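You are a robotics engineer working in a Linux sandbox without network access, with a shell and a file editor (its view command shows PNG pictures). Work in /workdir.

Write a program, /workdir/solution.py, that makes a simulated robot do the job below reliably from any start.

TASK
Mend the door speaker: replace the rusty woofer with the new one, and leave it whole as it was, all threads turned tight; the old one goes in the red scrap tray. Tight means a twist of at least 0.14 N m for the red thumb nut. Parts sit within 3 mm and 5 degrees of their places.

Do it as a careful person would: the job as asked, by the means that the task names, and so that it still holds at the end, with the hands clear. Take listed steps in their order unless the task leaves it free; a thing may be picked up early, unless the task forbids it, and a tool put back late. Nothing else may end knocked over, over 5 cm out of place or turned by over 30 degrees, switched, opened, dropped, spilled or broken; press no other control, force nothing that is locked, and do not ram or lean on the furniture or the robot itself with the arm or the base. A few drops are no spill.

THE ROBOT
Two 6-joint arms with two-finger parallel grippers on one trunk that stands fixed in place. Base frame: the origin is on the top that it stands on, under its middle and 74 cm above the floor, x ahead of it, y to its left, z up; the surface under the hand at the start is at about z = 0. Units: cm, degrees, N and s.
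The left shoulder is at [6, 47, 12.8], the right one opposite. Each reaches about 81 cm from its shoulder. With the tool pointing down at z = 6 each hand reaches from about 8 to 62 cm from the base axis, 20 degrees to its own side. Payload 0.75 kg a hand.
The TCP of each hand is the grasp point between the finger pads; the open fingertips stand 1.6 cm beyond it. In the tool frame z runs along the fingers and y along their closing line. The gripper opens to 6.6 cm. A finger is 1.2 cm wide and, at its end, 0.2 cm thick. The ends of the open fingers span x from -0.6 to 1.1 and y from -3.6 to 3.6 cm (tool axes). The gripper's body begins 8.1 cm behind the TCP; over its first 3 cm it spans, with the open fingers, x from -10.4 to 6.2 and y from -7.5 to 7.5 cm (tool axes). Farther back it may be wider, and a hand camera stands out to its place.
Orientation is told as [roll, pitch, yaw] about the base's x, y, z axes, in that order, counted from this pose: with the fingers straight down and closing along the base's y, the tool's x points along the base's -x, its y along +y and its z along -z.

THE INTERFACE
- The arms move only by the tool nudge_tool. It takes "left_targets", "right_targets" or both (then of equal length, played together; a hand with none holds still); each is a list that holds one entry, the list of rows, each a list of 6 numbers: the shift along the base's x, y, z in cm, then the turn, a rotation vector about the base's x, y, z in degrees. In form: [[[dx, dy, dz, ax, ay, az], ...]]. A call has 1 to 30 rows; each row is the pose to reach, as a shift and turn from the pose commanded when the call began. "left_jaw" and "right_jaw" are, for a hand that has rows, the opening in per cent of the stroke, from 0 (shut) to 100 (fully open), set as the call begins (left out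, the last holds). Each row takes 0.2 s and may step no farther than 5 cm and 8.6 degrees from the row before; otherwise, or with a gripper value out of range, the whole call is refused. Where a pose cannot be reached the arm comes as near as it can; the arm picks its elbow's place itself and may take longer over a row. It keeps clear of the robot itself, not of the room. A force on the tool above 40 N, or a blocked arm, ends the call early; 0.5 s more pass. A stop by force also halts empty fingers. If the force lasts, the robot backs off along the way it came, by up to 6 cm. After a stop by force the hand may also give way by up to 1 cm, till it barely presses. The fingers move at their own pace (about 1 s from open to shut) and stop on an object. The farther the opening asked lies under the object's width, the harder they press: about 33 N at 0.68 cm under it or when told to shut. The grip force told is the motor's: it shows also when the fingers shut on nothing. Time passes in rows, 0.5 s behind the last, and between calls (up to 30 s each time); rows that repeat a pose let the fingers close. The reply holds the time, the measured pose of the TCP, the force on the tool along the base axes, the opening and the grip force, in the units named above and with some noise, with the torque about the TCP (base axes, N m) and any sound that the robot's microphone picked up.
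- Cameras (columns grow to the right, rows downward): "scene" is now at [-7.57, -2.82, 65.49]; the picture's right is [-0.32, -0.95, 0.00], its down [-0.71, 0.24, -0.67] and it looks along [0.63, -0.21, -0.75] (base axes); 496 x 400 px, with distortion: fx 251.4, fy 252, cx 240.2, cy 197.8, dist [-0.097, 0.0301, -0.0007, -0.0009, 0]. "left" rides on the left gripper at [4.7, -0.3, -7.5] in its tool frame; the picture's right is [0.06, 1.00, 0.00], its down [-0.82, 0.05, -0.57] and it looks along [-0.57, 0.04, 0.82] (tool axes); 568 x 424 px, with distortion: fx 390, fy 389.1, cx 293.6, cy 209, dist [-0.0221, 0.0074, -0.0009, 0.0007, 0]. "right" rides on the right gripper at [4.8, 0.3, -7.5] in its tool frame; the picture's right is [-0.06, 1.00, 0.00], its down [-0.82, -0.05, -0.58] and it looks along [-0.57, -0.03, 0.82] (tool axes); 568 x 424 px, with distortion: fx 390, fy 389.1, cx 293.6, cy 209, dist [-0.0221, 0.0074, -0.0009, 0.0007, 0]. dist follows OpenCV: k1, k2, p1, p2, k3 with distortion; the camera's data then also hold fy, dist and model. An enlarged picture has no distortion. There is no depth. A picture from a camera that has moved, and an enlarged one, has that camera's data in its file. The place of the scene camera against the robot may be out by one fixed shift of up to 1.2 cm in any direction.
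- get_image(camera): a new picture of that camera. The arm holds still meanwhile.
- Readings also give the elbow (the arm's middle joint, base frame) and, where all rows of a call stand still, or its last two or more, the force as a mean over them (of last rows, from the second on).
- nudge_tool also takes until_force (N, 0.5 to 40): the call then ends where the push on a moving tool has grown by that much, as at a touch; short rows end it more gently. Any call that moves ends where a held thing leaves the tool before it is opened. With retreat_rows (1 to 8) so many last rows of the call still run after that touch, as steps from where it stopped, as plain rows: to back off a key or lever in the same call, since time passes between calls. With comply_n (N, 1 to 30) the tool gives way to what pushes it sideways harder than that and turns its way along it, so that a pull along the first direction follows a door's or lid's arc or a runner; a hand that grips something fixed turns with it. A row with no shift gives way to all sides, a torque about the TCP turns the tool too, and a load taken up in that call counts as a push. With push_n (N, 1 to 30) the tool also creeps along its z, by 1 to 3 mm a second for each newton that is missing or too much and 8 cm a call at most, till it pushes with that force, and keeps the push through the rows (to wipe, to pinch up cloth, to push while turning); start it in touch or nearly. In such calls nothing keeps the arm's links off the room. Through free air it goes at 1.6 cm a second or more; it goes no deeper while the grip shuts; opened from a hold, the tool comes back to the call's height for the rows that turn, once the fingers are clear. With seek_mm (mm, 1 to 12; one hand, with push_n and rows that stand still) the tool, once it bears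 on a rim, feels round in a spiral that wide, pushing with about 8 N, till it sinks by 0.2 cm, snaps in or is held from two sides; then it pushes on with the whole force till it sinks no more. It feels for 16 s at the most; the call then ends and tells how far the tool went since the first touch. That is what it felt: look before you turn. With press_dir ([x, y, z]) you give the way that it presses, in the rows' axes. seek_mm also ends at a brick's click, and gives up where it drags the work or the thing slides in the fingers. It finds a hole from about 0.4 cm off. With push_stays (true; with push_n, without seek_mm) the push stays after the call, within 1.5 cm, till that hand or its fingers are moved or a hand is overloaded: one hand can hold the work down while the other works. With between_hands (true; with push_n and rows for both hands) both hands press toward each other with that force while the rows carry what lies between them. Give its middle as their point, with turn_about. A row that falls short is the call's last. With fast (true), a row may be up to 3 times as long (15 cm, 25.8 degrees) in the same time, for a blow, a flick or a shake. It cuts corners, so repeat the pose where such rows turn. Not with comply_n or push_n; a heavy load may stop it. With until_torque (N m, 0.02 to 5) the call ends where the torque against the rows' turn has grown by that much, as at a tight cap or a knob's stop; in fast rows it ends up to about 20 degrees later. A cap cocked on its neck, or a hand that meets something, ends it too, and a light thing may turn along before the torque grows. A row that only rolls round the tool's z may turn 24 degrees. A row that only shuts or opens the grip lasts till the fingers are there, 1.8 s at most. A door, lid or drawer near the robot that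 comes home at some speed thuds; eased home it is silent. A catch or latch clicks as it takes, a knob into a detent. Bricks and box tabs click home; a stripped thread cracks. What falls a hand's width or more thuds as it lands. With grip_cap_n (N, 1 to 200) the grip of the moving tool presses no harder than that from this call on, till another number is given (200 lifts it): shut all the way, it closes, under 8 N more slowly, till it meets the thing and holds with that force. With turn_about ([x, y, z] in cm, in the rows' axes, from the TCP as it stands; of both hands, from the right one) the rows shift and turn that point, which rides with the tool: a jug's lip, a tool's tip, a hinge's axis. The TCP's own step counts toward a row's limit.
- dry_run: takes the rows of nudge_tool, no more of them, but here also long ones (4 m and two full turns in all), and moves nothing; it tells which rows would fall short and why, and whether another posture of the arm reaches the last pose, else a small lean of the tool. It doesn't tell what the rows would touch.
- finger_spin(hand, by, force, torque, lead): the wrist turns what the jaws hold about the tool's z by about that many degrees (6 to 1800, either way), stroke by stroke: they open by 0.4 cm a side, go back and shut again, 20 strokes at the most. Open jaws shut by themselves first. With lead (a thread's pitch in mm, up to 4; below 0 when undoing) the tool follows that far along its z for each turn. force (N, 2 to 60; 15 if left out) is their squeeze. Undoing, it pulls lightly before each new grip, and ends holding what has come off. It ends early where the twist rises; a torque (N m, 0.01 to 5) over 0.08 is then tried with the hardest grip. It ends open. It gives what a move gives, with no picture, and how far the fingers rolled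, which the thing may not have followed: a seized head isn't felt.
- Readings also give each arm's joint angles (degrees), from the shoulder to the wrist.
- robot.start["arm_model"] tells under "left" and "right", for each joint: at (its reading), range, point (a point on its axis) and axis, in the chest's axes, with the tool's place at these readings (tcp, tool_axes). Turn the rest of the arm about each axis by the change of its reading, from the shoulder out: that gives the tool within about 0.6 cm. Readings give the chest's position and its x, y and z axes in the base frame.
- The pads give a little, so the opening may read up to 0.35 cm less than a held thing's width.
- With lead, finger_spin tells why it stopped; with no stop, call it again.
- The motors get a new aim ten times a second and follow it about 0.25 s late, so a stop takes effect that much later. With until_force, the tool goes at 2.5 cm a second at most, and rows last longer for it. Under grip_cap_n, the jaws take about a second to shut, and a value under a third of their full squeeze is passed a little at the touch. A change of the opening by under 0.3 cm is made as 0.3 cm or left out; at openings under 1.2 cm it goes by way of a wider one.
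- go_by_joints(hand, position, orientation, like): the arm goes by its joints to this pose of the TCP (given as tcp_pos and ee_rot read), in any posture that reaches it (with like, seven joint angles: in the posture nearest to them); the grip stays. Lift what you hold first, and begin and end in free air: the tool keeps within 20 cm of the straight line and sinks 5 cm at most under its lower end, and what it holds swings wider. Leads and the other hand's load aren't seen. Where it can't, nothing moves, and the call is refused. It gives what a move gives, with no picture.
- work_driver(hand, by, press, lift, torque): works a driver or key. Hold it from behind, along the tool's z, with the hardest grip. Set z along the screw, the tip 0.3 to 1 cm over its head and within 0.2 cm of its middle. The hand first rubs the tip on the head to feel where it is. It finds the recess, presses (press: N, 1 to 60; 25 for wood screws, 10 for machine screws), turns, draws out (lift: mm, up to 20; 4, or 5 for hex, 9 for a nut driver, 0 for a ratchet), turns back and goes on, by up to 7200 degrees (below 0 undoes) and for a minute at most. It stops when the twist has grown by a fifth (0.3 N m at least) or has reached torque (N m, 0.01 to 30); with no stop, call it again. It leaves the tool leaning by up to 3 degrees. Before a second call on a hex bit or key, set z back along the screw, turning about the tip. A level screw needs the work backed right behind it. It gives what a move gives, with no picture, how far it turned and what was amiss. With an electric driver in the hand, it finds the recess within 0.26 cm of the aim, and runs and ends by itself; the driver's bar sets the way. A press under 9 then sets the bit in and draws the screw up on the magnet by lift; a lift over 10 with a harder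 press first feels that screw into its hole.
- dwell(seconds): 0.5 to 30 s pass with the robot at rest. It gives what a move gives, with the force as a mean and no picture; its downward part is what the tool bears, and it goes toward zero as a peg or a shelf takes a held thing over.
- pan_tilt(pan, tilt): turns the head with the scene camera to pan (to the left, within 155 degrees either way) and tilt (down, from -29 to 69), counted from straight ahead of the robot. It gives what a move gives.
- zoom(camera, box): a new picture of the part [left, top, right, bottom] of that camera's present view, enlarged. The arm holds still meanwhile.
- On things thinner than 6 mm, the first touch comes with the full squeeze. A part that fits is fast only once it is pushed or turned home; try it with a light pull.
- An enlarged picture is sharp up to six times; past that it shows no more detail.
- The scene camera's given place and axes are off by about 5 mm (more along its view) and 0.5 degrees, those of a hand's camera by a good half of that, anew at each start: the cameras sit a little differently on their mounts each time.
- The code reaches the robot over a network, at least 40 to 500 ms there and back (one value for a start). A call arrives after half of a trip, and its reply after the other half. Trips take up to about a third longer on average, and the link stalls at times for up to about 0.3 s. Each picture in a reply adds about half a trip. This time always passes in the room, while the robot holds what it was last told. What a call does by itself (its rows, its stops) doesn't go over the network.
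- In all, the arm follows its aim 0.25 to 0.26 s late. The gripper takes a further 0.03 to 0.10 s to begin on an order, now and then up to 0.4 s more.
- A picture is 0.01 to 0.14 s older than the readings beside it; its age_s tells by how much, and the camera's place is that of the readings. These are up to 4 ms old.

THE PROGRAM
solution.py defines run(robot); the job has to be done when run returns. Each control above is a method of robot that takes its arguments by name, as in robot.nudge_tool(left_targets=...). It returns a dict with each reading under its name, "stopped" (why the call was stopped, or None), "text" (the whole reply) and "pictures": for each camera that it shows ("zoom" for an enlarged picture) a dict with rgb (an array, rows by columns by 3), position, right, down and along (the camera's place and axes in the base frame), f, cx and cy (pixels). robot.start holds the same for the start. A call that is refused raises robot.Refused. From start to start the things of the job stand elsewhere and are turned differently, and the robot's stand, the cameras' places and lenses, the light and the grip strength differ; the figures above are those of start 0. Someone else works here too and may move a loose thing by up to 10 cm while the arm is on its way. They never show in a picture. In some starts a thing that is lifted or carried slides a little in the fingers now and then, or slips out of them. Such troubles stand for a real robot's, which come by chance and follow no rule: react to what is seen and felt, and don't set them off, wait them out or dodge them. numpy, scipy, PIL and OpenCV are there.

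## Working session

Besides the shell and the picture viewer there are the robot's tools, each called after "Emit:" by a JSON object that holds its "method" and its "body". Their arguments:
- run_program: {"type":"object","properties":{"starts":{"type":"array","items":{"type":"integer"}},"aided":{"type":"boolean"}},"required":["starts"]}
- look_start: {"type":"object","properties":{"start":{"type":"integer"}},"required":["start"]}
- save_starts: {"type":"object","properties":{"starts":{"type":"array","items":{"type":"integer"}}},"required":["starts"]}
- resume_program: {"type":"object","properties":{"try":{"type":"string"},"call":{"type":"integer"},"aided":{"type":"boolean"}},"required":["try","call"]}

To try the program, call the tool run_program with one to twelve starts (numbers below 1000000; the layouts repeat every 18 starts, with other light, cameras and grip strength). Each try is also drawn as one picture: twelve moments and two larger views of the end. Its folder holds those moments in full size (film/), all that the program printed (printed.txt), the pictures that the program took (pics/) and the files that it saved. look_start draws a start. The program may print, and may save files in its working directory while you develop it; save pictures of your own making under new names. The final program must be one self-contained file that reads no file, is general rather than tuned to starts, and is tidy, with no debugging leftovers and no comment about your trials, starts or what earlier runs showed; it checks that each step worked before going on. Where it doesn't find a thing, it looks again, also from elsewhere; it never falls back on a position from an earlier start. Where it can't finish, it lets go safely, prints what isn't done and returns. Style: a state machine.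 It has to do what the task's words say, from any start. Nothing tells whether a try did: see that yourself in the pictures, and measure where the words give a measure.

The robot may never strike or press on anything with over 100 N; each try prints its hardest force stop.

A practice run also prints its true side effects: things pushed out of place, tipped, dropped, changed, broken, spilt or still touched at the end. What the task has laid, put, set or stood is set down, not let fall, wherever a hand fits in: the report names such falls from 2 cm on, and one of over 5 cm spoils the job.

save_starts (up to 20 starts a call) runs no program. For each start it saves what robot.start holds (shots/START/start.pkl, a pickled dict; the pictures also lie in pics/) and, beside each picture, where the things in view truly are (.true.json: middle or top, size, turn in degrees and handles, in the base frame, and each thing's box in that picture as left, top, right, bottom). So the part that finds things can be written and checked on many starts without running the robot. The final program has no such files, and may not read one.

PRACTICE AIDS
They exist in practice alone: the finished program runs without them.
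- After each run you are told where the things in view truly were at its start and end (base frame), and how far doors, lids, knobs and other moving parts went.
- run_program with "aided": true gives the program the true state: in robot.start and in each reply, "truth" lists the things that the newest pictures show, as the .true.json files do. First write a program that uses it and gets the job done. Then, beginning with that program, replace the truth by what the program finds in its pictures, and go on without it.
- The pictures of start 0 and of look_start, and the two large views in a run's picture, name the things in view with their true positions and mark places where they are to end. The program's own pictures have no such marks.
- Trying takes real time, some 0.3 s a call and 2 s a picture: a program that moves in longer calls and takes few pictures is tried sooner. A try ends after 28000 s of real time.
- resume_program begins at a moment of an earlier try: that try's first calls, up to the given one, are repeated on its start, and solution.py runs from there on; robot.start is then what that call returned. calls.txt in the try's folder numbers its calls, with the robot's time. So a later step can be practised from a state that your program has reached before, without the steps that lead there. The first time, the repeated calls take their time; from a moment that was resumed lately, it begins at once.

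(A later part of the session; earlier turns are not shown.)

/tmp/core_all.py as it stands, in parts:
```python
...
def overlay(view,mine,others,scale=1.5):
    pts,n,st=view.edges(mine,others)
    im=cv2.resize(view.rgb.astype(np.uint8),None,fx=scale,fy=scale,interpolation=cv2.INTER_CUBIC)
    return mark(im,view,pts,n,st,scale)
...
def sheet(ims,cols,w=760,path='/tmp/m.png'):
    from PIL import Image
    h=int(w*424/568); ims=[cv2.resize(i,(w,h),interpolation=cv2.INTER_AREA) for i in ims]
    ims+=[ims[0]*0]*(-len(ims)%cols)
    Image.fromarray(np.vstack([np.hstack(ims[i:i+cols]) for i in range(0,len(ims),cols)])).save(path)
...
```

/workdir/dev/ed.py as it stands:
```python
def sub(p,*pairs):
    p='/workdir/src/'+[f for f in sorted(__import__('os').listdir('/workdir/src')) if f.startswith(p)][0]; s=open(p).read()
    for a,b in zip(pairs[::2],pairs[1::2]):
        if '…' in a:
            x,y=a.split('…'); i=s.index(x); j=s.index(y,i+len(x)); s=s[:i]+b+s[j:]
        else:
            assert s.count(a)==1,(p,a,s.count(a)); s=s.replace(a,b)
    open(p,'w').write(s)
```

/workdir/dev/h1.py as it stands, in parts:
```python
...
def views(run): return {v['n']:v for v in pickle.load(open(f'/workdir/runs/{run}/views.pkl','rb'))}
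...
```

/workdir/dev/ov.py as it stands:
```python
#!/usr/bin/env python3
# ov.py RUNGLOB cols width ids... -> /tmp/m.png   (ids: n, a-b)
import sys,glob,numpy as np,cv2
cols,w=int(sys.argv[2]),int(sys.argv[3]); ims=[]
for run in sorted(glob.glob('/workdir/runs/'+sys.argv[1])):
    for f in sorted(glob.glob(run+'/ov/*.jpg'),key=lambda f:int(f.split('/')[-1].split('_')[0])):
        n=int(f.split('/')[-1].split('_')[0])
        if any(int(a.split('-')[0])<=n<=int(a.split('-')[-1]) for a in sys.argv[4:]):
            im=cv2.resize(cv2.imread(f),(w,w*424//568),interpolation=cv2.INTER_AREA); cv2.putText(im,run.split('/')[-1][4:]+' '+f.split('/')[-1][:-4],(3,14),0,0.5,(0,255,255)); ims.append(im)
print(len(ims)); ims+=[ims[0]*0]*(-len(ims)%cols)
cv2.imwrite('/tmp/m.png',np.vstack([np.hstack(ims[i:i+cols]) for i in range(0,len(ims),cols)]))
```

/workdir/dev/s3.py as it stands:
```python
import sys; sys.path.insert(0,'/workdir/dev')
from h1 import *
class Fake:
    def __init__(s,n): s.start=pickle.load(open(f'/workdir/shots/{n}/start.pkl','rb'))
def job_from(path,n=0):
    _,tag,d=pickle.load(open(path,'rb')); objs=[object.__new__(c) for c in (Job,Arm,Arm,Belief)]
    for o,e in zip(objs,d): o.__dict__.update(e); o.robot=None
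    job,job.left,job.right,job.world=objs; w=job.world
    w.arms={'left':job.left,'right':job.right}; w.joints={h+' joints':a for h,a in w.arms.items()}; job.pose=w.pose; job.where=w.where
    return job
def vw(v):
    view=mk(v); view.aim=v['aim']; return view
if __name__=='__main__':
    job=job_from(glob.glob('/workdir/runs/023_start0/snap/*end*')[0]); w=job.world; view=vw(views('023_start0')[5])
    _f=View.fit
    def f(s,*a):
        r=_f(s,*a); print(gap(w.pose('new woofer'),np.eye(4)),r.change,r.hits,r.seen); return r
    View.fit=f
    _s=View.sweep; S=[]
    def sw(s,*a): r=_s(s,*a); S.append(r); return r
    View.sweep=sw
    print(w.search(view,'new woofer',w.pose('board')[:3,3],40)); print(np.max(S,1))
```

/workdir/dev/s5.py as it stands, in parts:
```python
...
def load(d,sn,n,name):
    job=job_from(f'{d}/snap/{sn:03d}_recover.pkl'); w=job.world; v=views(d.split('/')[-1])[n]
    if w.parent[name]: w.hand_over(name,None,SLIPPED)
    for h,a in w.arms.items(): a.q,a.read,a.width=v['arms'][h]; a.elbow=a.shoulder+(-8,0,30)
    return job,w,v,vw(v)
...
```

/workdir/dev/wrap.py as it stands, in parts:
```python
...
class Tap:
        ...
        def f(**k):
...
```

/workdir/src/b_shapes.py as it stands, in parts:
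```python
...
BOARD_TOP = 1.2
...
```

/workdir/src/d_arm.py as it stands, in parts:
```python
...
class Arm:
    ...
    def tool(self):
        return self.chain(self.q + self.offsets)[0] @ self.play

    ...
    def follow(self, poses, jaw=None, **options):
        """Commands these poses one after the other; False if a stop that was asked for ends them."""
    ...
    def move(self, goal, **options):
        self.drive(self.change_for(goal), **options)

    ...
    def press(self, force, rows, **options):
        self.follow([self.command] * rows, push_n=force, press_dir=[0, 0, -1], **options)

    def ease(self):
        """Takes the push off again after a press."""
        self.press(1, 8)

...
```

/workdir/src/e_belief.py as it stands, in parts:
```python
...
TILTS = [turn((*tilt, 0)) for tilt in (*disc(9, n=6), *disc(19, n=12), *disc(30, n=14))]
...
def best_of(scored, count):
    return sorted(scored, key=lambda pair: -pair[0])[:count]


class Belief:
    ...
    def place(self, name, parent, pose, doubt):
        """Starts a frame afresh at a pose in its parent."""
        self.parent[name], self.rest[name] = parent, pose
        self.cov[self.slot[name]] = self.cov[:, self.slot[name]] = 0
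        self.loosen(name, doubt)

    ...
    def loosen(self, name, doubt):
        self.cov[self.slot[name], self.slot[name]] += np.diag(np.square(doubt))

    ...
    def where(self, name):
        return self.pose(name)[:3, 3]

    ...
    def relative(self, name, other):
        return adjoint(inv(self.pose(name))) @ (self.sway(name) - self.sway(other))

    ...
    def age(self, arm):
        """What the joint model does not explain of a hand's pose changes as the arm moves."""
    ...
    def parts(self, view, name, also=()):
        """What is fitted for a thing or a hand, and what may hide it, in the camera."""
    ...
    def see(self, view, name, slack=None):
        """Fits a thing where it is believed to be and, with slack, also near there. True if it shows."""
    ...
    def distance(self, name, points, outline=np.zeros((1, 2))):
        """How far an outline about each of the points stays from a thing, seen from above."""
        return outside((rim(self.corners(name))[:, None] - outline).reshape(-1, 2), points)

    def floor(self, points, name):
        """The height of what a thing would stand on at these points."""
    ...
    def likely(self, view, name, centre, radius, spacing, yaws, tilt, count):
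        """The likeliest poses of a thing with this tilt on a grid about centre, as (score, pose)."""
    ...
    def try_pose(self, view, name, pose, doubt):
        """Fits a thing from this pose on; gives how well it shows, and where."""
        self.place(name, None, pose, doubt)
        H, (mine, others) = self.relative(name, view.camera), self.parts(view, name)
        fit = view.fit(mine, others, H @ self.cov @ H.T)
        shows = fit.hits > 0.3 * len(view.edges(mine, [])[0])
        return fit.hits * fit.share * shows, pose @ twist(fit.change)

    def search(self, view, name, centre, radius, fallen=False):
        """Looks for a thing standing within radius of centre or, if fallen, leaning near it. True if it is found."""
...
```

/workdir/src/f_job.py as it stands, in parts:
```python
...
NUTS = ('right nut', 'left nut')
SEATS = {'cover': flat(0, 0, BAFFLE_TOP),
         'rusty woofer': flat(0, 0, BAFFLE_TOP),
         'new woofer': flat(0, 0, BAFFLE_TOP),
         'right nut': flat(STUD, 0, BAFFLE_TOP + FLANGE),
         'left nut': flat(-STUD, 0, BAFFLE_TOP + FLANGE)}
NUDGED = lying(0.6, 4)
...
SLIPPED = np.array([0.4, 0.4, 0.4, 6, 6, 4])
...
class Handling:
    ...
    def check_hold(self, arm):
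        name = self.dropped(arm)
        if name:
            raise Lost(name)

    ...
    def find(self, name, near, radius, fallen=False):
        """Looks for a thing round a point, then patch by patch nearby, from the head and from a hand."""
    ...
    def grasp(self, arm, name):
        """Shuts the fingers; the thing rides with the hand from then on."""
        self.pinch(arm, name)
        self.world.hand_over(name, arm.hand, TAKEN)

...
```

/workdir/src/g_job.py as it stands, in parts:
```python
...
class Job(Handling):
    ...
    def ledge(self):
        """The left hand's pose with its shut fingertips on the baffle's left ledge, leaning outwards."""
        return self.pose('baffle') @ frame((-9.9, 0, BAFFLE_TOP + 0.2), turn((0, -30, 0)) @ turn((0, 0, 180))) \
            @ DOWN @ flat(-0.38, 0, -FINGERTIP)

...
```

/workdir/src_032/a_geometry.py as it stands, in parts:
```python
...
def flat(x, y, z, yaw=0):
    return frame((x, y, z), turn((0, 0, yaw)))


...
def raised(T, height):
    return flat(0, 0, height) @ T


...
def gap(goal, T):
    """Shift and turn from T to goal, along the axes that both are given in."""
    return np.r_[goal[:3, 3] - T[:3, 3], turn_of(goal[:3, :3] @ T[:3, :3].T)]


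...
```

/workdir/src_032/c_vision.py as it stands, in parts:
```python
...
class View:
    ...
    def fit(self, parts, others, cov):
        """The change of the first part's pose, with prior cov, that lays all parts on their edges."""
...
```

```bash
cd /workdir; grep -n -A75 "=== uncover" runs/033_start55/out.txt | grep -v "miss" | cut -c1-260 | head -75
```

```text
99:=== uncover call 63 t 105.8 offsets [ 0.94 -0.17  0.03 -1.37 -0.75  1.85] [ 0.49 -0.71  0.6   2.26 -2.31  2.2 ]
100- 64 t107.6 nudge_ l {'rows': 2, 'to': [-0.02, 0.08, 1.59, 0.02, -0.03, 0.11], 'left_jaw': 99.99999999999999} p [23.88, 6.4, 11.65] [3.2, -0.4, -2.0] F [0.1, 0.7, -6.2] Tz -0.03 w 6.59 0.2 
102- 65 t113.0 nudge_ l {'rows': 24, 'to': [5.01, -1.93, 5.8, -26.03, 22.68, 87.15], 'left_jaw': 99.99999999999999} p [29.0, 4.02, 17.79] [-1.8, 27.1, 87.0] F [5.3, -8.1, 0.5] Tz -0.09 w 6.59 0.1 
104- 66 t115.2 nudge_ l {'rows': 8, 'to': [0.07, -5.65, -10.31, 1.29, 1.01, -0.9]} p [28.97, -0.98, 8.67] [-1.5, 26.9, 86.9] F [-4.2, 8.8, 0.7] Tz -0.08 w 6.59 0.0 
106-   see 67 left baffle: ok 188/203 d[ 0.38 -0.26  0.01 -0.37  0.03 -0.23] ->  [ 28.68 -14.84   1.39  -0.02   0.37 -89.6 ]
107- 68 t117.9 nudge_ l {'rows': 9, 'to': [-0.16, -1.61, -2.18, 0.0, 0.51, -0.36], 'left_jaw': 0.0} p [28.9, -2.66, 6.43] [-0.8, 27.2, 86.9] F [-6.3, 9.7, -0.5] Tz 0.05 w 0.0 23.0 
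109- 69 t118.9 nudge_ l {'rows': 2, 'to': [-0.29, 0.28, -0.64, 0.58, 0.08, 0.17]} p [28.75, -2.73, 6.26] [-1.1, 27.0, 86.8] F [2.6, -1.9, 3.8] Tz -0.04 w 0.0 23.0 
111- 70 t125.2 nudge_ r {'rows': 28, 'to': [2.21, 28.42, -11.94, -0.26, 3.87, -89.7], 'right_jaw': 60.6060606060606} p [28.74, -14.1, 17.25] [-2.0, 0.6, -88.6] F [-6.1, -9.0, -3.9] Tz 0.02 w 3.99 0.0 
113-   see 71 right baffle: ok 108/129 d[-0.08  0.06 -0.01  0.01  0.04 -0.01] 110/130 d[-0.09  0.06 -0.   -0.02  0.   -0.05] ->  [ 28.71 -14.83   1.38  -0.01   0.37 -89.56]
114- 72 t127.2 nudge_ r {'rows': 5, 'to': [-0.18, -0.31, -2.76, -1.0, 0.27, -0.19]} p [28.72, -14.12, 15.01] [-1.7, 0.4, -89.0] F [1.0, 1.9, 4.3] Tz 0.04 w 3.99 0.0 
116-   see 73 right baffle: ok 109/125 d[-0.02  0.03  0.01 -0.04  0.02 -0.01] 110/125 d[-0.03  0.03  0.01 -0.04  0.02 -0.02] ->  [ 28.72 -14.83   1.38  -0.01   0.37 -89.56]
117- 74 t129.1 nudge_ r {'rows': 5, 'to': [0.18, -0.06, -2.45, 0.04, 0.24, 0.05]} p [28.75, -14.06, 12.55] [-1.7, 0.4, -89.1] F [2.0, 1.8, 5.0] Tz 0.0 w 3.99 0.0 
119- 75 t130.2 nudge_ r {'rows': 2, 'to': [0.01, -0.03, -0.15, 0.22, -0.07, 0.15]} p [28.78, -14.13, 12.33] [-1.7, 0.5, -88.6] F [0.7, 2.0, 4.4] Tz 0.01 w 3.99 0.1 
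121- 76 t131.5 nudge_ l {'rows': 4, 'to': [0.33, -1.04, -0.14, -0.8, -0.4, -0.1]} p [28.93, -3.28, 5.69] [-1.1, 27.0, 86.7] F [-5.7, 10.2, 0.7] Tz -0.1 w 0.0 23.4 
123- 77 t134.7 nudge_ l {'rows': 13, 'to': [0.0, 0.0, 0.0, 0.0, 0.0, 0.0], 'push_n': 20, 'press_dir': [0, 0, -1], 'push_stays': True} p [30.22, -3.74, 5.2] [-3.3, 29.8, 86.7] F [3.1, 10.3, 23.0] Tz -0.04 w 0.0 22.6 
124- 78 t136.1 nudge_ r {'rows': 2, 'to': [0.0, 0.0, 0.0, 0.0, 0.0, 0.0], 'right_jaw': 0.0} p [28.8, -14.21, 12.19] [-1.8, 0.3, -88.6] F [-2.5, -2.8, 4.3] Tz -0.04 w 1.34 33.0 
125- 79 t137.5 nudge_ r {'rows': 4, 'to': [0.0, 0.0, 1.2, 0.0, 0.0, 0.0]} p [28.72, -14.35, 12.22] [-2.3, -0.4, -88.8] F [-4.3, -6.0, -16.2] Tz -0.09 w 1.34 32.8 
126- 80 t138.9 nudge_ r {'rows': 4, 'to': [0.0, 0.0, 1.2, 0.0, 0.0, 0.0]} p [28.73, -14.56, 13.1] [-3.1, -1.5, -88.6] F [-0.6, -3.9, -6.3] Tz -0.05 w 1.34 32.8 
127-     > heard: pop
128- 81 t140.3 nudge_ r {'rows': 4, 'to': [0.0, 0.0, 1.2, 0.0, 0.0, 0.0]} p [28.83, -14.41, 14.21] [-3.1, -1.4, -88.7] F [-0.7, -0.1, -5.8] Tz 0.0 w 1.43 0.0 
129-SETBACK uncover Lost('the cover is not where it was') call 81
130-=== recover call 81 t 140.3 offsets [ 0.84 -0.2   0.1  -1.39 -0.79  1.88] [ 0.19 -1.02  1.19  2.32 -2.71  1.77]
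131- 82 t141.3 nudge_ r {'rows': 1, 'to': [0.06, -0.19, -0.89, -1.06, 0.48, 0.05]} p [28.89, -14.4, 14.3] [-2.9, -1.4, -88.6] F [0.4, 0.7, 1.3] Tz 0.0 w 0.0 25.6 stopped in row 1 (right hand): the held thing left the tool; the commanded pose is now the measure
132-     > stopped in row 1 (right hand): the held thing left the tool; the commanded pose is now the measured one
133-SETBACK recover Trouble('stopped in row 1 (right hand): the held thing left the tool; the commanded pose is now the measured one') call 82
134-=== recover call 82 t 141.3 offsets [ 0.84 -0.2   0.1  -1.39 -0.79  1.88] [ 0.19 -1.02  1.19  2.32 -2.71  1.77]
135- 83 t142.1 nudge_ r {'rows': 1, 'to': [0.0, 0.0, 0.0, 0.0, 0.0, 0.0]} p [28.87, -14.38, 14.3] [-3.0, -1.3, -88.7] F [-0.4, 0.0, -0.6] Tz -0.02 w 0.0 25.8 
136- 84 t143.2 nudge_ r {'rows': 2, 'to': [0.0, 0.0, 0.0, 0.0, 0.0, 0.0], 'right_jaw': 18.18181818181818} p [28.84, -14.36, 14.3] [-3.1, -1.3, -88.7] F [-1.5, 0.2, 0.2] Tz 0.01 w 1.2 0.1 
137- 85 t145.4 nudge_ r {'rows': 8, 'to': [-0.12, -0.08, 4.9, 1.01, -0.56, -0.07]} p [28.85, -14.4, 18.08] [-3.2, -1.4, -88.5] F [0.0, -1.2, -6.2] Tz -0.02 w 1.2 0.0 
139- 86 t146.2 nudge_ l {'rows': 1, 'to': [0.0, 0.0, 0.0, 0.0, 0.0, 0.0]} p [29.83, -4.37, 5.16] [-3.5, 31.1, 86.4] F [1.0, 4.8, 24.0] Tz -0.02 w 0.0 23.3 
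140- 87 t147.4 nudge_ l {'rows': 2, 'to': [0.0, 0.0, 0.0, 0.0, 0.0, 0.0], 'left_jaw': 18.18181818181818} p [29.85, -4.36, 5.18] [-3.3, 31.2, 86.4] F [1.8, 5.9, 25.4] Tz -0.08 w 1.18 0.0 
141- 88 t149.4 nudge_ l {'rows': 7, 'to': [-0.36, -0.63, 5.61, -2.6, -0.88, -0.1]} p [28.48, -3.91, 5.23] [-1.1, 28.1, 86.6] F [-0.1, 0.0, -5.4] Tz 0.11 w 1.2 0.0 
142-SETBACK recover Trouble('the left arm does not follow') call 88
143-=== recover call 88 t 149.4 offsets [ 0.84 -0.2   0.1  -1.39 -0.79  1.88] [ 0.19 -1.02  1.19  2.32 -2.71  1.77]
144- 89 t150.2 nudge_ r {'rows': 1, 'to': [0.03, 0.02, -0.9, -0.9, 0.78, 0.18]} p [28.84, -14.32, 18.28] [-3.1, -1.2, -88.6] F [-0.4, 0.4, 0.7] Tz 0.0 w 1.2 0.0 
145- 90 t151.4 nudge_ r {'rows': 2, 'to': [0.0, 0.0, 0.0, 0.0, 0.0, 0.0], 'right_jaw': 36.36363636363636} p [28.82, -14.32, 18.3] [-3.2, -1.1, -88.6] F [0.1, 1.8, 0.3] Tz -0.04 w 2.39 0.2 
146- 91 t153.6 nudge_ r {'rows': 8, 'to': [-0.13, -0.14, 5.11, 1.2, -0.78, -0.1]} p [28.85, -14.34, 22.31] [-3.2, -1.1, -88.4] F [-0.6, -2.5, -6.6] Tz 0.0 w 2.39 0.0 
148- 92 t154.4 nudge_ l {'rows': 1, 'to': [0.0, 0.0, 0.0, 0.0, 0.0, 0.0]} p [28.43, -4.03, 5.48] [-1.3, 28.3, 86.4] F [1.3, -1.7, -4.8] Tz 0.05 w 1.2 0.2 
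149- 93 t155.6 nudge_ l {'rows': 2, 'to': [0.0, 0.0, 0.0, 0.0, 0.0, 0.0], 'left_jaw': 36.36363636363636} p [28.41, -4.07, 5.52] [-1.2, 28.5, 86.5] F [1.9, -4.8, -3.6] Tz 0.0 w 2.39 0.0 
150- 94 t157.8 nudge_ l {'rows': 8, 'to': [0.14, -0.07, 5.86, -1.62, -0.98, 0.41]} p [28.55, -4.27, 10.82] [-1.9, 29.6, 86.3] F [0.2, 0.9, -6.1] Tz 0.04 w 2.39 0.0 
152- 95 t164.1 nudge_ r {'rows': 28, 'to': [-2.16, -27.49, 5.41, 1.09, -3.49, 89.95]} p [26.63, -41.89, 28.86] [0.8, 0.8, 1.2] F [1.9, 0.3, -4.0] Tz 0.0 w 2.39 0.1 
154- 96 t166.1 nudge_ l {'rows': 7, 'to': [-0.22, 0.45, 8.33, 0.11, -0.25, 0.51]} p [28.71, -4.12, 19.18] [-2.5, 29.7, 86.4] F [-0.2, -0.8, -5.8] Tz 0.01 w 2.39 0.1 
156- 97 t173.0 nudge_ l {'rows': 30, 'to': [-1.93, 47.02, 7.26, 29.71, -21.12, -85.61]} p [26.79, 42.76, 28.65] [2.7, 1.5, -0.5] F [0.0, -2.1, -5.1] Tz 0.0 w 2.39 0.1 
157- 98 t173.9 nudge_ l {'rows': 2, 'to': [-0.01, 0.14, 0.03, 0.07, 0.09, -0.24]} p [26.78, 42.92, 28.72] [2.8, 1.5, -1.0] F [0.5, -1.4, -6.0] Tz 0.03 w 2.39 0.1 
159-   see 100 scene cover: ok 393/426 d[-0.01 -0.01  0.01 -0.    0.08  0.08] ->  [ 28.41 -15.54   5.07   1.59   2.11 -90.7 ]
160-SEARCH 100 scene cover True [ 28.41 -15.54   5.07   1.59   2.11 -90.7 ]
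161-TRUTH recovered [('new woofer', [23.2, 5.6, 3.6], 89.0, 0), ('splash cover', [28.7, -15.7, 8.4], -91.0, 2), ('d scrap tray', [32.8, -39.1, 2.6], -90.0, 0), ('eaker baffle', [28.7, -15.1, 3.5], -90.0, 0)]
162-=== park_cover call 101 t 173.9 offsets [ 0.84 -0.2   0.1  -1.39 -0.79  1.88] [ 0.19 -1.02  1.19  2.32 -2.71  1.77]
163- 102 t187.9 nudge_ r {'rows': 23, 'to': [2.09, 26.16, -11.18, 2.28, -2.04, 89.17], 'right_jaw': 60.6060606060606} p [28.51, -16.14, 17.74] [2.0, -2.5, 89.8] F [-5.7, -8.6, -4.1] Tz 0.0 w 3.99 0.0 
165-   see 103 right cover: ok 113/120 d[ 0.07  0.24 -0.27  0.05 -0.08 -0.02] ->  [ 28.57 -15.6    4.86   1.58   2.02 -90.72]
166- 104 t189.7 nudge_ r {'rows': 5, 'to': [0.12, -0.49, -2.87, -0.81, 0.16, -0.1]} p [28.68, -16.31, 15.44] [1.7, -2.3, 90.3] F [1.1, 2.2, 4.9] Tz -0.02 w 3.99 0.0 
168-   see 105 right cover: ok 107/124 d[ 0.    0.04 -0.01  0.    0.02 -0.01] 102/124 d[ 0.01  0.04 -0.01 -0.    0.02 -0.04] ->  [ 28.59 -15.6    4.85   1.59   2.01 -90.72]
169- 106 t191.6 nudge_ r {'rows': 5, 'to': [-0.16, 0.25, -2.56, 0.12, 0.15, -0.49]} p [28.69, -16.09, 12.87] [1.6, -2.5, 89.8] F [2.2, 2.1, 5.1] Tz 0.06 w 3.99 0.2 
171- 107 t192.6 nudge_ r {'rows': 2, 'to': [0.06, -0.13, -0.21, 0.07, 0.06, 0.05]} p [28.65, -16.17, 12.63] [1.6, -2.5, 89.8] F [1.3, 1.7, 4.7] Tz 0.03 w 3.99 0.1 
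173- 108 t194.0 nudge_ r {'rows': 2, 'to': [0.0, 0.0, 0.0, 0.0, 0.0, 0.0], 'right_jaw': 0.0} p [28.63, -16.22, 12.5] [1.6, -2.5, 89.7] F [2.3, 2.5, 9.1] Tz 0.05 w 1.34 33.0 
174- 109 t195.6 nudge_ r {'rows': 5, 'to': [0.15, 0.09, 3.0, 1.71, -1.55, -0.35]} p [28.58, -16.32, 13.81] [1.8, -2.3, 90.0] F [-1.7, -1.5, -8.3] Tz 0.01 w 1.34 33.0 
```

```bash
cd /workdir; python3 dev/ov.py '033_start59' 3 640 607 614 629; grep -E "SETBACK|SEARCH|TRUTH|see .*(NO|new woofer)" runs/033_start54/out.txt | sed -n '/SETBACK seat/,$p' | sed 's/  */ /g' | cut -c1-200 | head -32; grep -B3 -A9 "SETBACK close Lost" runs/033_start45/out.txt | grep -E "see|SEARCH|TRUTH"| cut -c1-220;  grep -A16 "SETBACK close Tr" runs/033_start45/out.txt | grep -E "see|SEARCH|TRUTH"| cut -c1-220
```

```text
3
SETBACK seat Trouble('injected drop') call 331
 see 337 scene new woofer: NO 137/324 d[ 0.08 0.02 -0.46 0.63 -0.89 -3.31] -> [ 16.94 -0.5 0.79 -13.81 -15.52 92.55]
SEARCH 337 scene new woofer False 
 see 339 right new woofer: ok 258/317 d[ 0. -0. -0. 0. -0. -0.] -> [ 16.04 -0.85 0.13 -5.83 -3.78 101.99]
SEARCH 339 right new woofer True [ 16.04 -0.85 0.13 -5.83 -3.78 101.99]
TRUTH recovered [('new woofer', [16.0, -0.6, 3.0], 103.0, 6), ('ed thumb nut', [29.0, -21.6, 5.6], 22.0, 0), ('splash cover', [13.5, -20.3, 3.8], -90.0, 0), ('rusty woofer', [38.5, -39.3, 4.0], -90.0,
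 see 346 right new woofer: NO 13/271 d[ 0.06 0.05 -0.03 0.07 -0.09 0.03] 29/267 d[ 0.49 -0.03 -0.02 0.04 -0.06 -6.95] -> [ 16.04 -0.85 0.13 -5.83 -3.78 101.99]
SETBACK seat Lost('the new woofer is not where it was') call 346
 see 353 scene new woofer: ok 304/321 d[-0. 0. 0. 0. 0. -0.] -> [12.63 8.05 0.31 0.19 0.79 94.94]
SEARCH 353 scene new woofer True [12.63 8.05 0.31 0.19 0.79 94.94]
TRUTH recovered [('new woofer', [13.0, 8.1, 2.4], 96.0, 0), ('ed thumb nut', [29.0, -21.6, 5.6], 22.0, 0), ('splash cover', [13.5, -20.3, 3.8], -90.0, 0), ('rusty woofer', [38.5, -39.3, 4.0], -90.0, 0
 see 359 right new woofer: ok 262/275 d[-0.05 -0.53 -0.75 -0.5 -0.04 0.28] -> [13.01 8.08 -0.36 -0.05 0.36 95.1 ]
 see 362 right new woofer: ok 217/247 d[-0.07 -0.07 -0.05 -0.11 0.01 0. ] 210/247 d[-0.07 -0.07 -0.06 -0.07 -0.01 0. ] -> [13.05 8.05 -0.41 -0.12 0.33 95.09]
 see 370 right new woofer: ok 181/188 d[ 0.03 -0.05 -0.02 -0.48 0.16 -0.06] -> right hand [ -0.05 -0.02 4.41 0.55 -0.12 -89.86]
SETBACK seat Trouble('stopped in row 13 (right hand): the held thing left the tool; the commanded pose is now the measured one') call 372
 see 380 scene new woofer: ok 185/322 d[-0.01 -0.01 -0.02 0. 0.01 -0.01] -> [ 17.32 1.78 -0.66 1.69 2.71 140.42]
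SEARCH 380 scene new woofer True [ 17.32 1.78 -0.66 1.69 2.71 140.42]
TRUTH recovered [('new woofer', [17.3, 1.8, 3.1], 142.0, 6), ('ed thumb nut', [29.0, -21.6, 5.6], 22.0, 0), ('splash cover', [13.5, -20.3, 3.8], -90.0, 0), ('rusty woofer', [38.5, -39.3, 4.0], -90.0, 
 see 386 right new woofer: NO 80/274 d[-0.1 -0.14 -0.21 -0.3 0.28 0.18] 99/275 d[-0.05 -0.35 -0.28 -0.64 0.44 1.75] -> [ 17.32 1.78 -0.66 1.69 2.71 140.42]
SETBACK seat Lost('the new woofer is not where it was') call 386
 see 393 scene new woofer: NO 171/322 d[ 0.05 -0.18 -0.23 -1.16 -1.51 1.81] -> [ 17.19 1.53 -0.23 -0.69 6.11 137.62]
SEARCH 393 scene new woofer False 
 see 395 right new woofer: ok 269/313 d[-0. -0. 0. -0. 0. 0.] -> [ 17.43 1.64 0.23 -8.45 -2.24 141.07]
SEARCH 395 right new woofer True [ 17.43 1.64 0.23 -8.45 -2.24 141.07]
TRUTH recovered [('new woofer', [17.3, 1.8, 3.1], 142.0, 6), ('ed thumb nut', [29.0, -21.6, 5.6], 22.0, 0), ('splash cover', [13.5, -20.3, 3.8], -90.0, 0), ('rusty woofer', [38.5, -39.3, 4.0], -90.0, 
 see 402 right new woofer: ok 244/273 d[-0.12 -0.05 0.03 -0.04 0.14 -0.11] 252/273 d[-0.12 -0.04 0.03 -0.05 0.11 -0.11] -> [ 17.5 1.61 0.27 -8.62 -2.23 140.94]
 see 404 right new woofer: ok 198/246 d[-0.05 0.01 0.01 0.02 0.04 -0.01] 206/246 d[-0.06 0.01 0.01 0. 0.02 -0.01] -> [ 17.54 1.59 0.29 -8.75 -2.28 140.9 ]
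 see 411 right new woofer: ok 180/189 d[-0.04 -0.01 0.02 -0.24 -0.16 0.08] -> right hand [ -0.05 0.04 4.53 0. -0.91 -90.05]
 see 419 right new woofer: ok 162/189 d[-0.01 -0. 0.01 -0.06 0.01 0.01] 148/189 d[-0.02 0.01 0.04 -0.11 0.19 -0.02] -> right hand [ -0.05 0.03 4.52 0.05 -0.94 -90.05]
 see 426 right new woofer: ok 163/184 d[ 0. -0. 0.01 -0.03 -0.02 -0. ] 146/185 d[ 0.01 0. 0.03 -0.13 -0.19 -0.12] -> right hand [ -0.05 0.04 4.51 0.06 -0.98 -90.05]
 see 429 right new woofer: ok 166/184 d[-0. -0. 0. -0.05 -0. 0.01] -> right hand [ -0.05 0.04 4.51 0.09 -1.01 -90.06]
 see 635 right cover: NO 22/57 d[-0.02 0.01 0. 0.01 -0.02 -0.02] 31/58 d[-0.13 0.05 0.01 0.8 1.12 -0.33] -> right hand [ -0.03 -0.05 7.86 0.47 0.58 -179.71]
   see 612 right cover: NO 60/122 d[-0.09 -0.08 -0.08 -0.03  0.08  0.11] 62/121 d[-0.11 -0.08 -0.09  0.    0.04  0.16] ->  [ 24.15 -17.45   4.25  32.18 -32.25 -86.3 ]
   see 605 scene cover: ok 327/426 d[ 0.   -0.   -0.01  0.05 -0.04  0.06] ->  [ 25.08 -17.23   5.09  32.03 -32.19 -86.03]
SEARCH 605 scene cover True [ 25.08 -17.23   5.09  32.03 -32.19 -86.03]
TRUTH recovered [('new woofer', [33.5, -15.1, 6.7], -91.0, 0), ('ed thumb nut', [33.3, -21.9, 5.9], -9.0, 0), ('splash cover', [23.0, -17.0, 7.4], -90.0, 41), ('rusty woofer', [38.0, -39.1, 4.0], -75.0, 0), ('d scrap tra
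   see 609 right cover: ok 66/123 d[ 0.06 -0.04 -0.21  0.19 -0.21  0.01] 65/114 d[ 0.23 -1.27 -0.03  0.09 -0.05 -0.29] ->  [ 24.15 -17.45   4.25  32.18 -32.25 -86.3 ]
```

View /tmp/m.png

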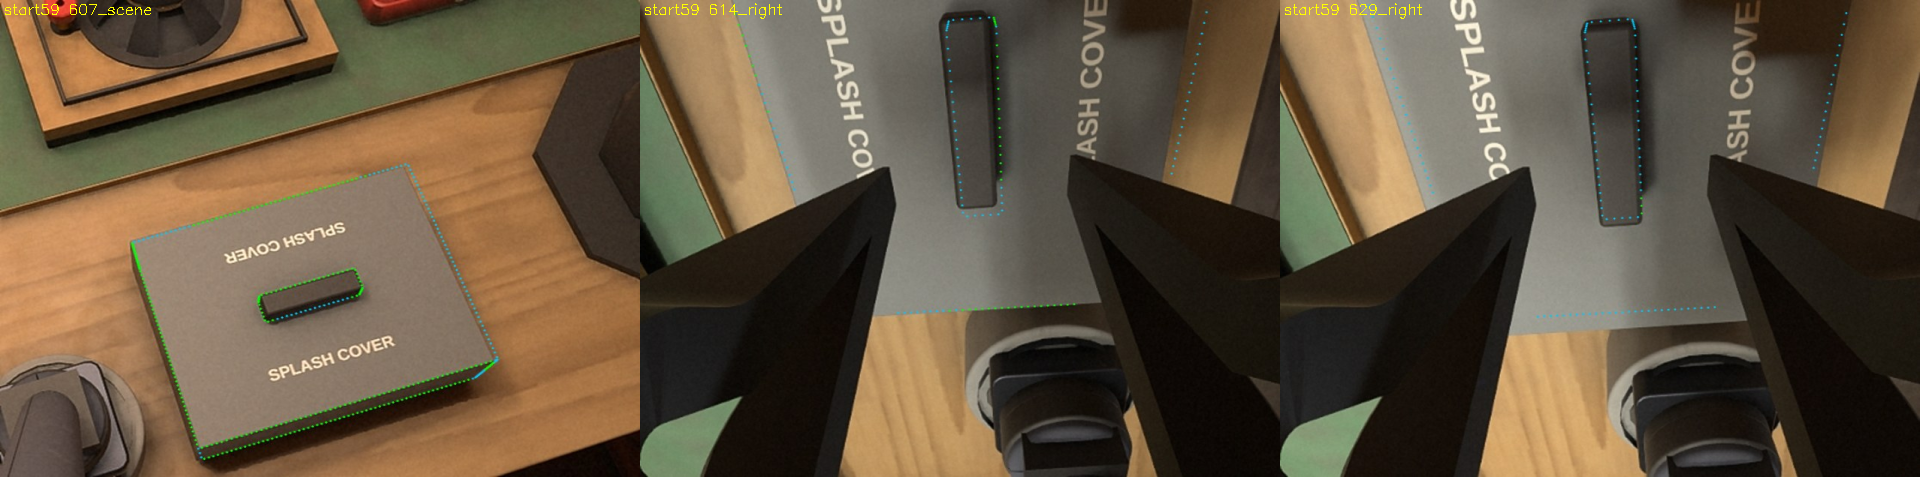

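```bash
cd /workdir; cat dev/s5.py; python3 - <<'P'
import sys; sys.path.insert(0,'dev')
from ed import sub
sub('e',"""        height = np.zeros(len(points))
        for below, top in (('board', BOARD_TOP),""","""        height = np.full(len(points), 0.0 if name == 'board' else self.where('board')[2])
        for below, top in (('board', BOARD_TOP),""",
"""        odds = np.where((floor > 0.5) | downhill.any(), 1, 0.8)
""","""        odds = np.where((floor > floor.min() + 0.5) | downhill.any(), 1, 0.8)
""",
"""        if fallen:
            doubt[2:5] = 1, 5, 5
…        self.place(name, None, pose, doubt)
        if score""","""        score, pose = best_of([self.try_pose(view, name, pose, doubt) for _, pose in places], 1)[0]
        if fallen:
            loose = doubt + (0, 0, 1, 5, 5, 0)
            places += best_of([self.likely(view, name, centre, 4, 0.5, yaws, tilt, 1)[0] for tilt in TILTS], 6)
            leaning = best_of([self.try_pose(view, name, pose, loose) for _, pose in places], 1)[0][1]
            spins = [self.try_pose(view, name, leaning @ flat(0, 0, 0, yaw), loose / 2) for yaw in range(-90, 90, 10)]
            better, leaning = best_of(spins, 1)[0]
            if better > 1.05 * score:
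                score, pose, doubt = better, leaning, loose
""")
sub('g',"""            self.find(self.missing, self.where(self.missing), 12, fallen=self.missing in SEATS)
""","""            self.find(self.missing, self.where(self.missing), 12, fallen=self.missing in SEATS)
            if self.missing in SEATS and self.missing not in NUTS:
                self.world.loosen(self.missing, SLIPPED)
""",
"""        left.press(20, 13, push_stays=True)
…        left.move(self.ledge() @ flat(0, 0, -10), speed=8)""","""        left.press(20, 13, push_stays=True)
        low = right.tool()
        try:
            self.grasp(right, 'cover')
            for _ in range(6):
                right.follow([raised(right.command, z) for z in (0.4, 0.8, 1.2, 1.2)])
                self.check_hold(right)
                if right.tool()[2, 3] > low[2, 3] + 1.2:
                    break
        finally:
            left.ease()
""","if setbacks[state] > 4:","if setbacks[state] > 6:")
P
time python3 dev/s5.py '033*' 2>&1 | cut -c1-200 | tail -50
```

```text
# offline test of the search after drops: s5.py RUNGLOB
import sys,re,time; sys.path.insert(0,'/workdir/dev')
from s3 import *
def cases(g):
    for d in sorted(glob.glob('/workdir/runs/'+g)):
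        seen=set(); armed=False
        for l in open(d+'/out.txt'):
            if 'injected drop' in l or l.startswith('SETBACK') and 'left the tool' in l: armed=True
            if l.startswith('=== recover') and armed: sn=int(l.split()[3])
            m=re.match(r'SEARCH (\d+) scene ([a-z ]+) ',l)
            if m and armed: armed=False; yield d,sn,int(m[1]),m[2].strip()
def load(d,sn,n,name):
    job=job_from(f'{d}/snap/{sn:03d}_recover.pkl'); w=job.world; v=views(d.split('/')[-1])[n]
    if w.parent[name]: w.hand_over(name,None,SLIPPED)
    for h,a in w.arms.items(): a.q,a.read,a.width=v['arms'][h]; a.elbow=a.shoulder+(-8,0,30)
    return job,w,v,vw(v)
if __name__=='__main__':
  ims=[]
  for d,sn,n,name in cases(sys.argv[1]):
    job,w,v,view=load(d,sn,n,name); t0=time.time()
    ok=w.search(view,name,w.where(name),12,True); T=w.pose(name); c=w.corners(name); c=(c.max(0)+c.min(0))/2
    V=views(d.split('/')[-1]); tr=[a for k in sorted(V) if k>=n for a in V[k]['truth'] or [] if a['name'].endswith(name)][:1]
    H=w.relative(name,view.camera); f=view.fit(*w.parts(view,name),H@w.cov@H.T)
    print(d[-7:],n,name,ok,f'{f.hits}/{f.seen}',c.round(1),round(yaw_of(T)),round(tilt_of(T)),'|',[(a['centre'],a['yaw'],a['tilt']) for a in tr],round(time.time()-t0),flush=True)
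    if tr and (tr[0]['tilt']>2 or not ok): ims.append(overlay(view,*w.parts(view,name),1))
  sheet(ims,3,480)
start41 60 new woofer True 306/321 [23.  12.2  3.7] -90 0 | [([23.3, 12.0, 3.6], 90.0, 0)] 10
start41 124 cover True 390/426 [  7.3 -20.7   4.2] 90 0 | [([7.9, -21.0, 3.8], 90.0, 0)] 9
start41 303 rusty woofer True 257/295 [ 28.3 -14.8   6.9] -90 0 | [([28.7, -14.9, 6.7], -90.0, 0)] 9
start43 94 cover True 375/396 [ 16.  -13.2   4.4] -87 5 | [([16.6, -12.9, 4.5], -86.0, 6)] 8
start43 290 rusty woofer False 80/297 [ 35.3 -21.5  10.7] -90 1 | [([36.3, -30.0, 5.4], -90.0, 11)] 10
start43 349 new woofer True 204/318 [27.9 -7.   7.5] -133 0 | [([28.4, -6.7, 7.4], -132.0, 0)] 10
start45 256 rusty woofer True 247/296 [ 37.  -35.4   4.9] -82 10 | [([37.1, -35.1, 5.4], -81.0, 11)] 10
start45 283 rusty woofer True 281/300 [ 37.6 -39.7   4.2] -75 0 | [([37.9, -39.2, 4.0], -75.0, 0)] 10
start45 605 cover True 327/426 [ 23.2 -17.2   7.3] -90 41 | [([23.0, -17.0, 7.4], -90.0, 41)] 10
start52 114 cover True 403/426 [ 13.8 -21.    3.7] -91 0 | [([13.5, -20.9, 3.8], -91.0, 0)] 9
start52 277 rusty woofer True 267/298 [ 33.8 -15.1   6.9] -91 0 | [([33.6, -15.1, 6.7], -91.0, 0)] 9
start52 338 new woofer True 235/299 [ 32.4 -13.4   7.4] -95 7 | [([32.3, -13.8, 7.6], -95.0, 7)] 9
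start54 98 cover True 371/379 [ 33.3 -15.2   7.9] -91 0 | [([33.7, -14.9, 8.2], -90.0, 0)] 8
start54 281 rusty woofer True 267/289 [ 33.1 -15.1   6.7] -91 1 | [([33.7, -14.9, 6.7], -90.0, 0)] 9
start54 337 new woofer True 178/322 [15.8 -0.9  1.8] 101 5 | [([16.0, -0.6, 3.0], 103.0, 6)] 9
start54 380 new woofer True 180/322 [17.2  1.6  2. ] 139 4 | [([17.3, 1.8, 3.1], 142.0, 6)] 9
start55 100 cover True 394/426 [ 28.4 -15.7   8.7] -91 2 | [([28.7, -15.7, 8.4], -91.0, 2)] 9
start55 124 cover True 398/426 [  9.6 -19.2   4.5] -91 5 | [([9.7, -19.0, 4.4], -91.0, 5)] 9
start55 328 new woofer True 310/321 [23.   5.6  3.6] 90 0 | [([23.1, 5.5, 3.6], 89.0, 0)] 10
start56 275 rusty woofer True 239/297 [ 35.8 -35.2   5. ] -93 10 | [([36.4, -35.1, 5.4], -91.0, 11)] 11
start56 330 new woofer True 281/294 [ 32.9 -15.1   7.1] -91 0 | [([33.7, -15.0, 6.7], -91.0, 0)] 10
start56 579 cover True 375/379 [ 33.  -15.1   8.3] -92 0 | [([33.7, -15.1, 8.2], -92.0, 0)] 9
start57 286 new woofer True 307/321 [15.3  0.2  2.9] 90 1 | [([14.8, 0.1, 2.4], 90.0, 0)] 10
start58 94 cover True 340/379 [ 27.8 -14.9   9.5] -93 3 | [([28.1, -15.8, 8.7], -94.0, 3)] 9
start58 272 rusty woofer True 266/303 [ 28.5 -14.3   7.7] -90 0 | [([28.6, -15.0, 6.7], -91.0, 0)] 10
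start58 301 rusty woofer True 284/301 [ 33.3 -38.4   4.6] -88 0 | [([32.8, -39.1, 4.0], -89.0, 0)] 10
start58 555 cover True 375/379 [ 28.6 -14.4   8.8] -90 0 | [([28.5, -15.1, 8.2], -91.0, 0)] 9
start58 570 cover True 374/379 [ 28.5 -14.4   8.8] -90 0 | [([28.4, -15.1, 8.2], -91.0, 0)] 9
start59 91 cover True 363/379 [ 27.1 -14.1   8. ] -90 4 | [([27.7, -14.3, 8.7], -90.0, 3)] 8
start59 110 cover True 350/358 [ 11.7 -15.8   3.8] -96 5 | [([12.4, -16.0, 4.5], -95.0, 6)] 8
start59 299 rusty woofer True 240/287 [ 32.6 -35.1   4. ] -76 10 | [([32.9, -35.3, 5.4], -76.0, 11)] 10
start59 360 new woofer True 247/300 [24.5 -3.   4.8] 164 25 | [([25.2, -2.2, 5.8], 164.0, 25)] 10
start60 98 cover True 363/379 [ 33.4 -13.8   8.5] -90 2 | [([33.8, -14.3, 8.4], -91.0, 2)] 10
start60 119 cover True 259/285 [ 19.  -13.8   5.6] -89 20 | [([19.0, -14.3, 6.1], -90.0, 20)] 10
start60 141 cover True 291/318 [ 19.  -14.    5.6] 92 20 | [([19.0, -14.4, 6.1], -89.0, 20)] 9
start60 371 new woofer False 40/324 [19.5 -3.3 12. ] 141 1 | [([18.9, -5.1, 3.2], 143.0, 8)] 10
start60 619 cover True 313/365 [ 18.6 -18.2   5.3] -91 20 | [([18.4, -18.4, 5.9], 88.0, 19)] 9
real	5m50.808s
user	5m46.103s
sys	0m0.682s
```

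```bash
cd /workdir; python3 - <<'P'
import sys; sys.path.insert(0,'dev')
from ed import sub
sub('e',"""        odds = np.where((floor > floor.min() + 0.5) | downhill.any(), 1, 0.8)
""","""        odds = np.ones(len(spots))
        if name != 'board' and not downhill.any():
            odds[self.distance('board', spots) > 0] = 0.8
""")
P
cat > /tmp/t.py <<'P'
import sys; sys.path.insert(0,'/workdir/dev')
from s5 import *
d='/workdir/runs/033_start59'
job,w,v,view=load(d,600,607,'cover'); print(w.where('board'))
for fallen in (False,True):
    print(w.search(view,'cover',w.where('cover'),12,fallen),gap(w.pose('cover'),np.eye(4)))
    H=w.relative('cover',view.camera); f=view.fit(*w.parts(view,'cover'),H@w.cov@H.T); print(f.hits,f.seen)
ims=[overlay(view,*w.parts(view,'cover'),1.5)]
w.loosen('cover',SLIPPED)
v=views('033_start59')[614]
for h,a in w.arms.items(): a.q,a.read,a.width=v['arms'][h]; a.travel=50; w.age(a)
view=vw(v); print(w.see(view,'cover',NUDGED),gap(w.pose('cover'),np.eye(4))); ims.append(overlay(view,*w.parts(view,'cover'),1.5)); sheet(ims,2,700)
P
python3 /tmp/t.py; (python3 dev/s4.py 0 1 2 3 4 5 6 7 8 | cut -c1-200 > /tmp/a.txt & python3 dev/s4.py 9 10 11 12 13 14 15 16 17 | cut -c1-200 > /tmp/b.txt; wait); cat /tmp/a.txt /tmp/b.txt | head -60
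```

```text
[ 30.   -14.75  -0.74]
True [  2.54 -16.44  -0.67  -0.09   0.07 -90.92]
353 379
True [  2.56 -16.87  -1.22  -3.28  -2.29 -91.21]
272 379
True [  2.7  -16.61  -0.58  -0.59  -0.29 -91.03]
0 board [ 1.1 -1.3] 0 r[1] 0.41/0.43 | baffl [ 1.  -1.1] 0 r[0] 0.48/0.37 | tray [ 1.1 -1.3] 0 r[0] 0.97/0.42 | new w [ 1.  -1.1] 0 r[0] 0.62/0.51 13
1 board [ 0.6 -1.1] 0 r[1] 0.36/0.40 | baffl [ 0.5 -1.1] 0 r[0] 0.51/0.37 | tray [ 0.5 -1.3] 0 r[0] 0.97/0.43 | new w [ 0.6 -1.1] 0 r[1] 0.61/0.52 12
2 board [ 0.2 -0.3] 0 r[0] 0.35/0.36 | baffl [-0.1 -0.5] 0 r[0] 0.50/0.36 | tray [ 0.1 -0.8] 0 r[0] 0.98/0.42 | new w [ 0.2 -0.4] -1 r[5] 0.56/0.53 12
3 board [ 0.7 -0.1] 0 r[0] 0.40/0.38 | baffl [ 0.4 -0.5] 0 r[0] 0.50/0.39 | tray [ 0.6 -0.7] 0 r[0] 0.96/0.40 | new w [ 0.5 -0.3] 0 r[0] 0.61/0.50 12
4 board [0.8 0.3] 0 r[1] 0.38/0.39 | baffl [0.8 0.3] 0 r[1] 0.48/0.39 | tray [1.1 0.1] 1 r[0] 0.95/0.39 | new w [0.7 0.3] 1 r[3] 0.50/0.51 11
5 board [-0.   0.7] 0 r[1] 0.40/0.42 | baffl [-0.2  0.7] 0 r[1] 0.50/0.39 | tray [-0.   0.6] 0 r[0] 0.97/0.39 | new w [-0.3  0.7] 0 r[0] 0.54/0.50 13
6 board [ 0.8 -1.5] 0 r[1] 0.40/0.37 | baffl [ 0.6 -1.7] 0 r[1] 0.51/0.38 | tray [ 2.3 -2.7] 0 r[0] 0.99/0.44 | new w [ 0.7 -1.6] 0 r[0] 0.60/0.54 13
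7 board [ 0.9 -0.3] 1 r[1] 0.41/0.40 | baffl [ 0.8 -0.5] 1 r[0] 0.51/0.40 | tray [ 1.1 -0.8] 1 r[0] 0.99/0.44 | new w [ 0.6 -0.4] 0 r[0] 0.64/0.50 14
8 board [-0.6  0.9] 0 r[1] 0.32/0.35 | baffl [-0.7  0.9] 0 r[1] 0.50/0.39 | tray [-0.4  0.6] 0 r[0] 0.95/0.42 | new w [-0.6  0.7] 0 r[9] 0.47/0.50 15
9 board [-0.2  1.2] 0 r[0] 0.42/0.39 | baffl [-0.2  0.8] 0 r[0] 0.49/0.41 | tray [-0.1  0.6] 0 r[0] 0.97/0.40 | new w [-0.2  1. ] -1 r[0] 0.64/0.47 13
10 board [-0.1  1. ] 0 r[0] 0.41/0.39 | baffl [-0.2  1. ] 0 r[0] 0.49/0.34 | tray [0.  0.9] 0 r[0] 0.95/0.40 | new w [-0.4  1.1] 0 r[2] 0.59/0.49 13
11 board [-0.3  1.4] 0 r[1] 0.37/0.39 | baffl [-0.5  0.8] 0 r[0] 0.51/0.39 | tray [-0.5  0.6] 0 r[0] 0.98/0.42 | new w [-0.3  1. ] 0 r[2] 0.57/0.53 12
12 board [-1.3  0.7] 0 r[1] 0.42/0.39 | baffl [-1.4  0.2] 0 r[1] 0.54/0.41 | tray [-1.2 -0. ] 0 r[0] 0.97/0.41 | new w [-1.3  0.3] 0 r[0] 0.64/0.46 12
13 board [-0.6  0.4] 0 r[0] 0.37/0.36 | baffl [-0.7  0.3] 0 r[0] 0.56/0.40 | tray [-0.5  0.3] 0 r[0] 0.97/0.41 | new w [-0.7  0.3] 0 r[7] 0.58/0.55 11
14 board [-0.3 -0.4] 0 r[0] 0.40/0.42 | baffl [-0.5 -0.6] 0 r[0] 0.52/0.34 | tray [-0.3 -0.8] 0 r[0] 0.98/0.41 | new w [-0.5 -0.4] 0 r[1] 0.60/0.50 13
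15 board [1.2 0. ] 0 r[1] 0.40/0.38 | baffl [ 1.1 -0.3] 0 r[1] 0.49/0.35 | tray [ 1.2 -0.5] 0 r[0] 0.97/0.40 | new w [ 1.3 -0.1] 0 r[3] 0.58/0.50 14
16 board [1.1 0.4] 0 r[0] 0.36/0.38 | baffl [1.  0.3] -1 r[0] 0.52/0.42 | tray [0.9 0.2] 0 r[0] 0.97/0.39 | new w [1.2 0.3] 0 r[4] 0.58/0.51 14
17 board [-0.1 -0.1] 0 r[0] 0.41/0.40 | baffl [-0.2 -0.1] 0 r[1] 0.50/0.35 | tray [-0.1 -0.3] 0 r[0] 0.95/0.38 | new w [-0.1 -0.2] 0 r[0] 0.57/0.47 16
```

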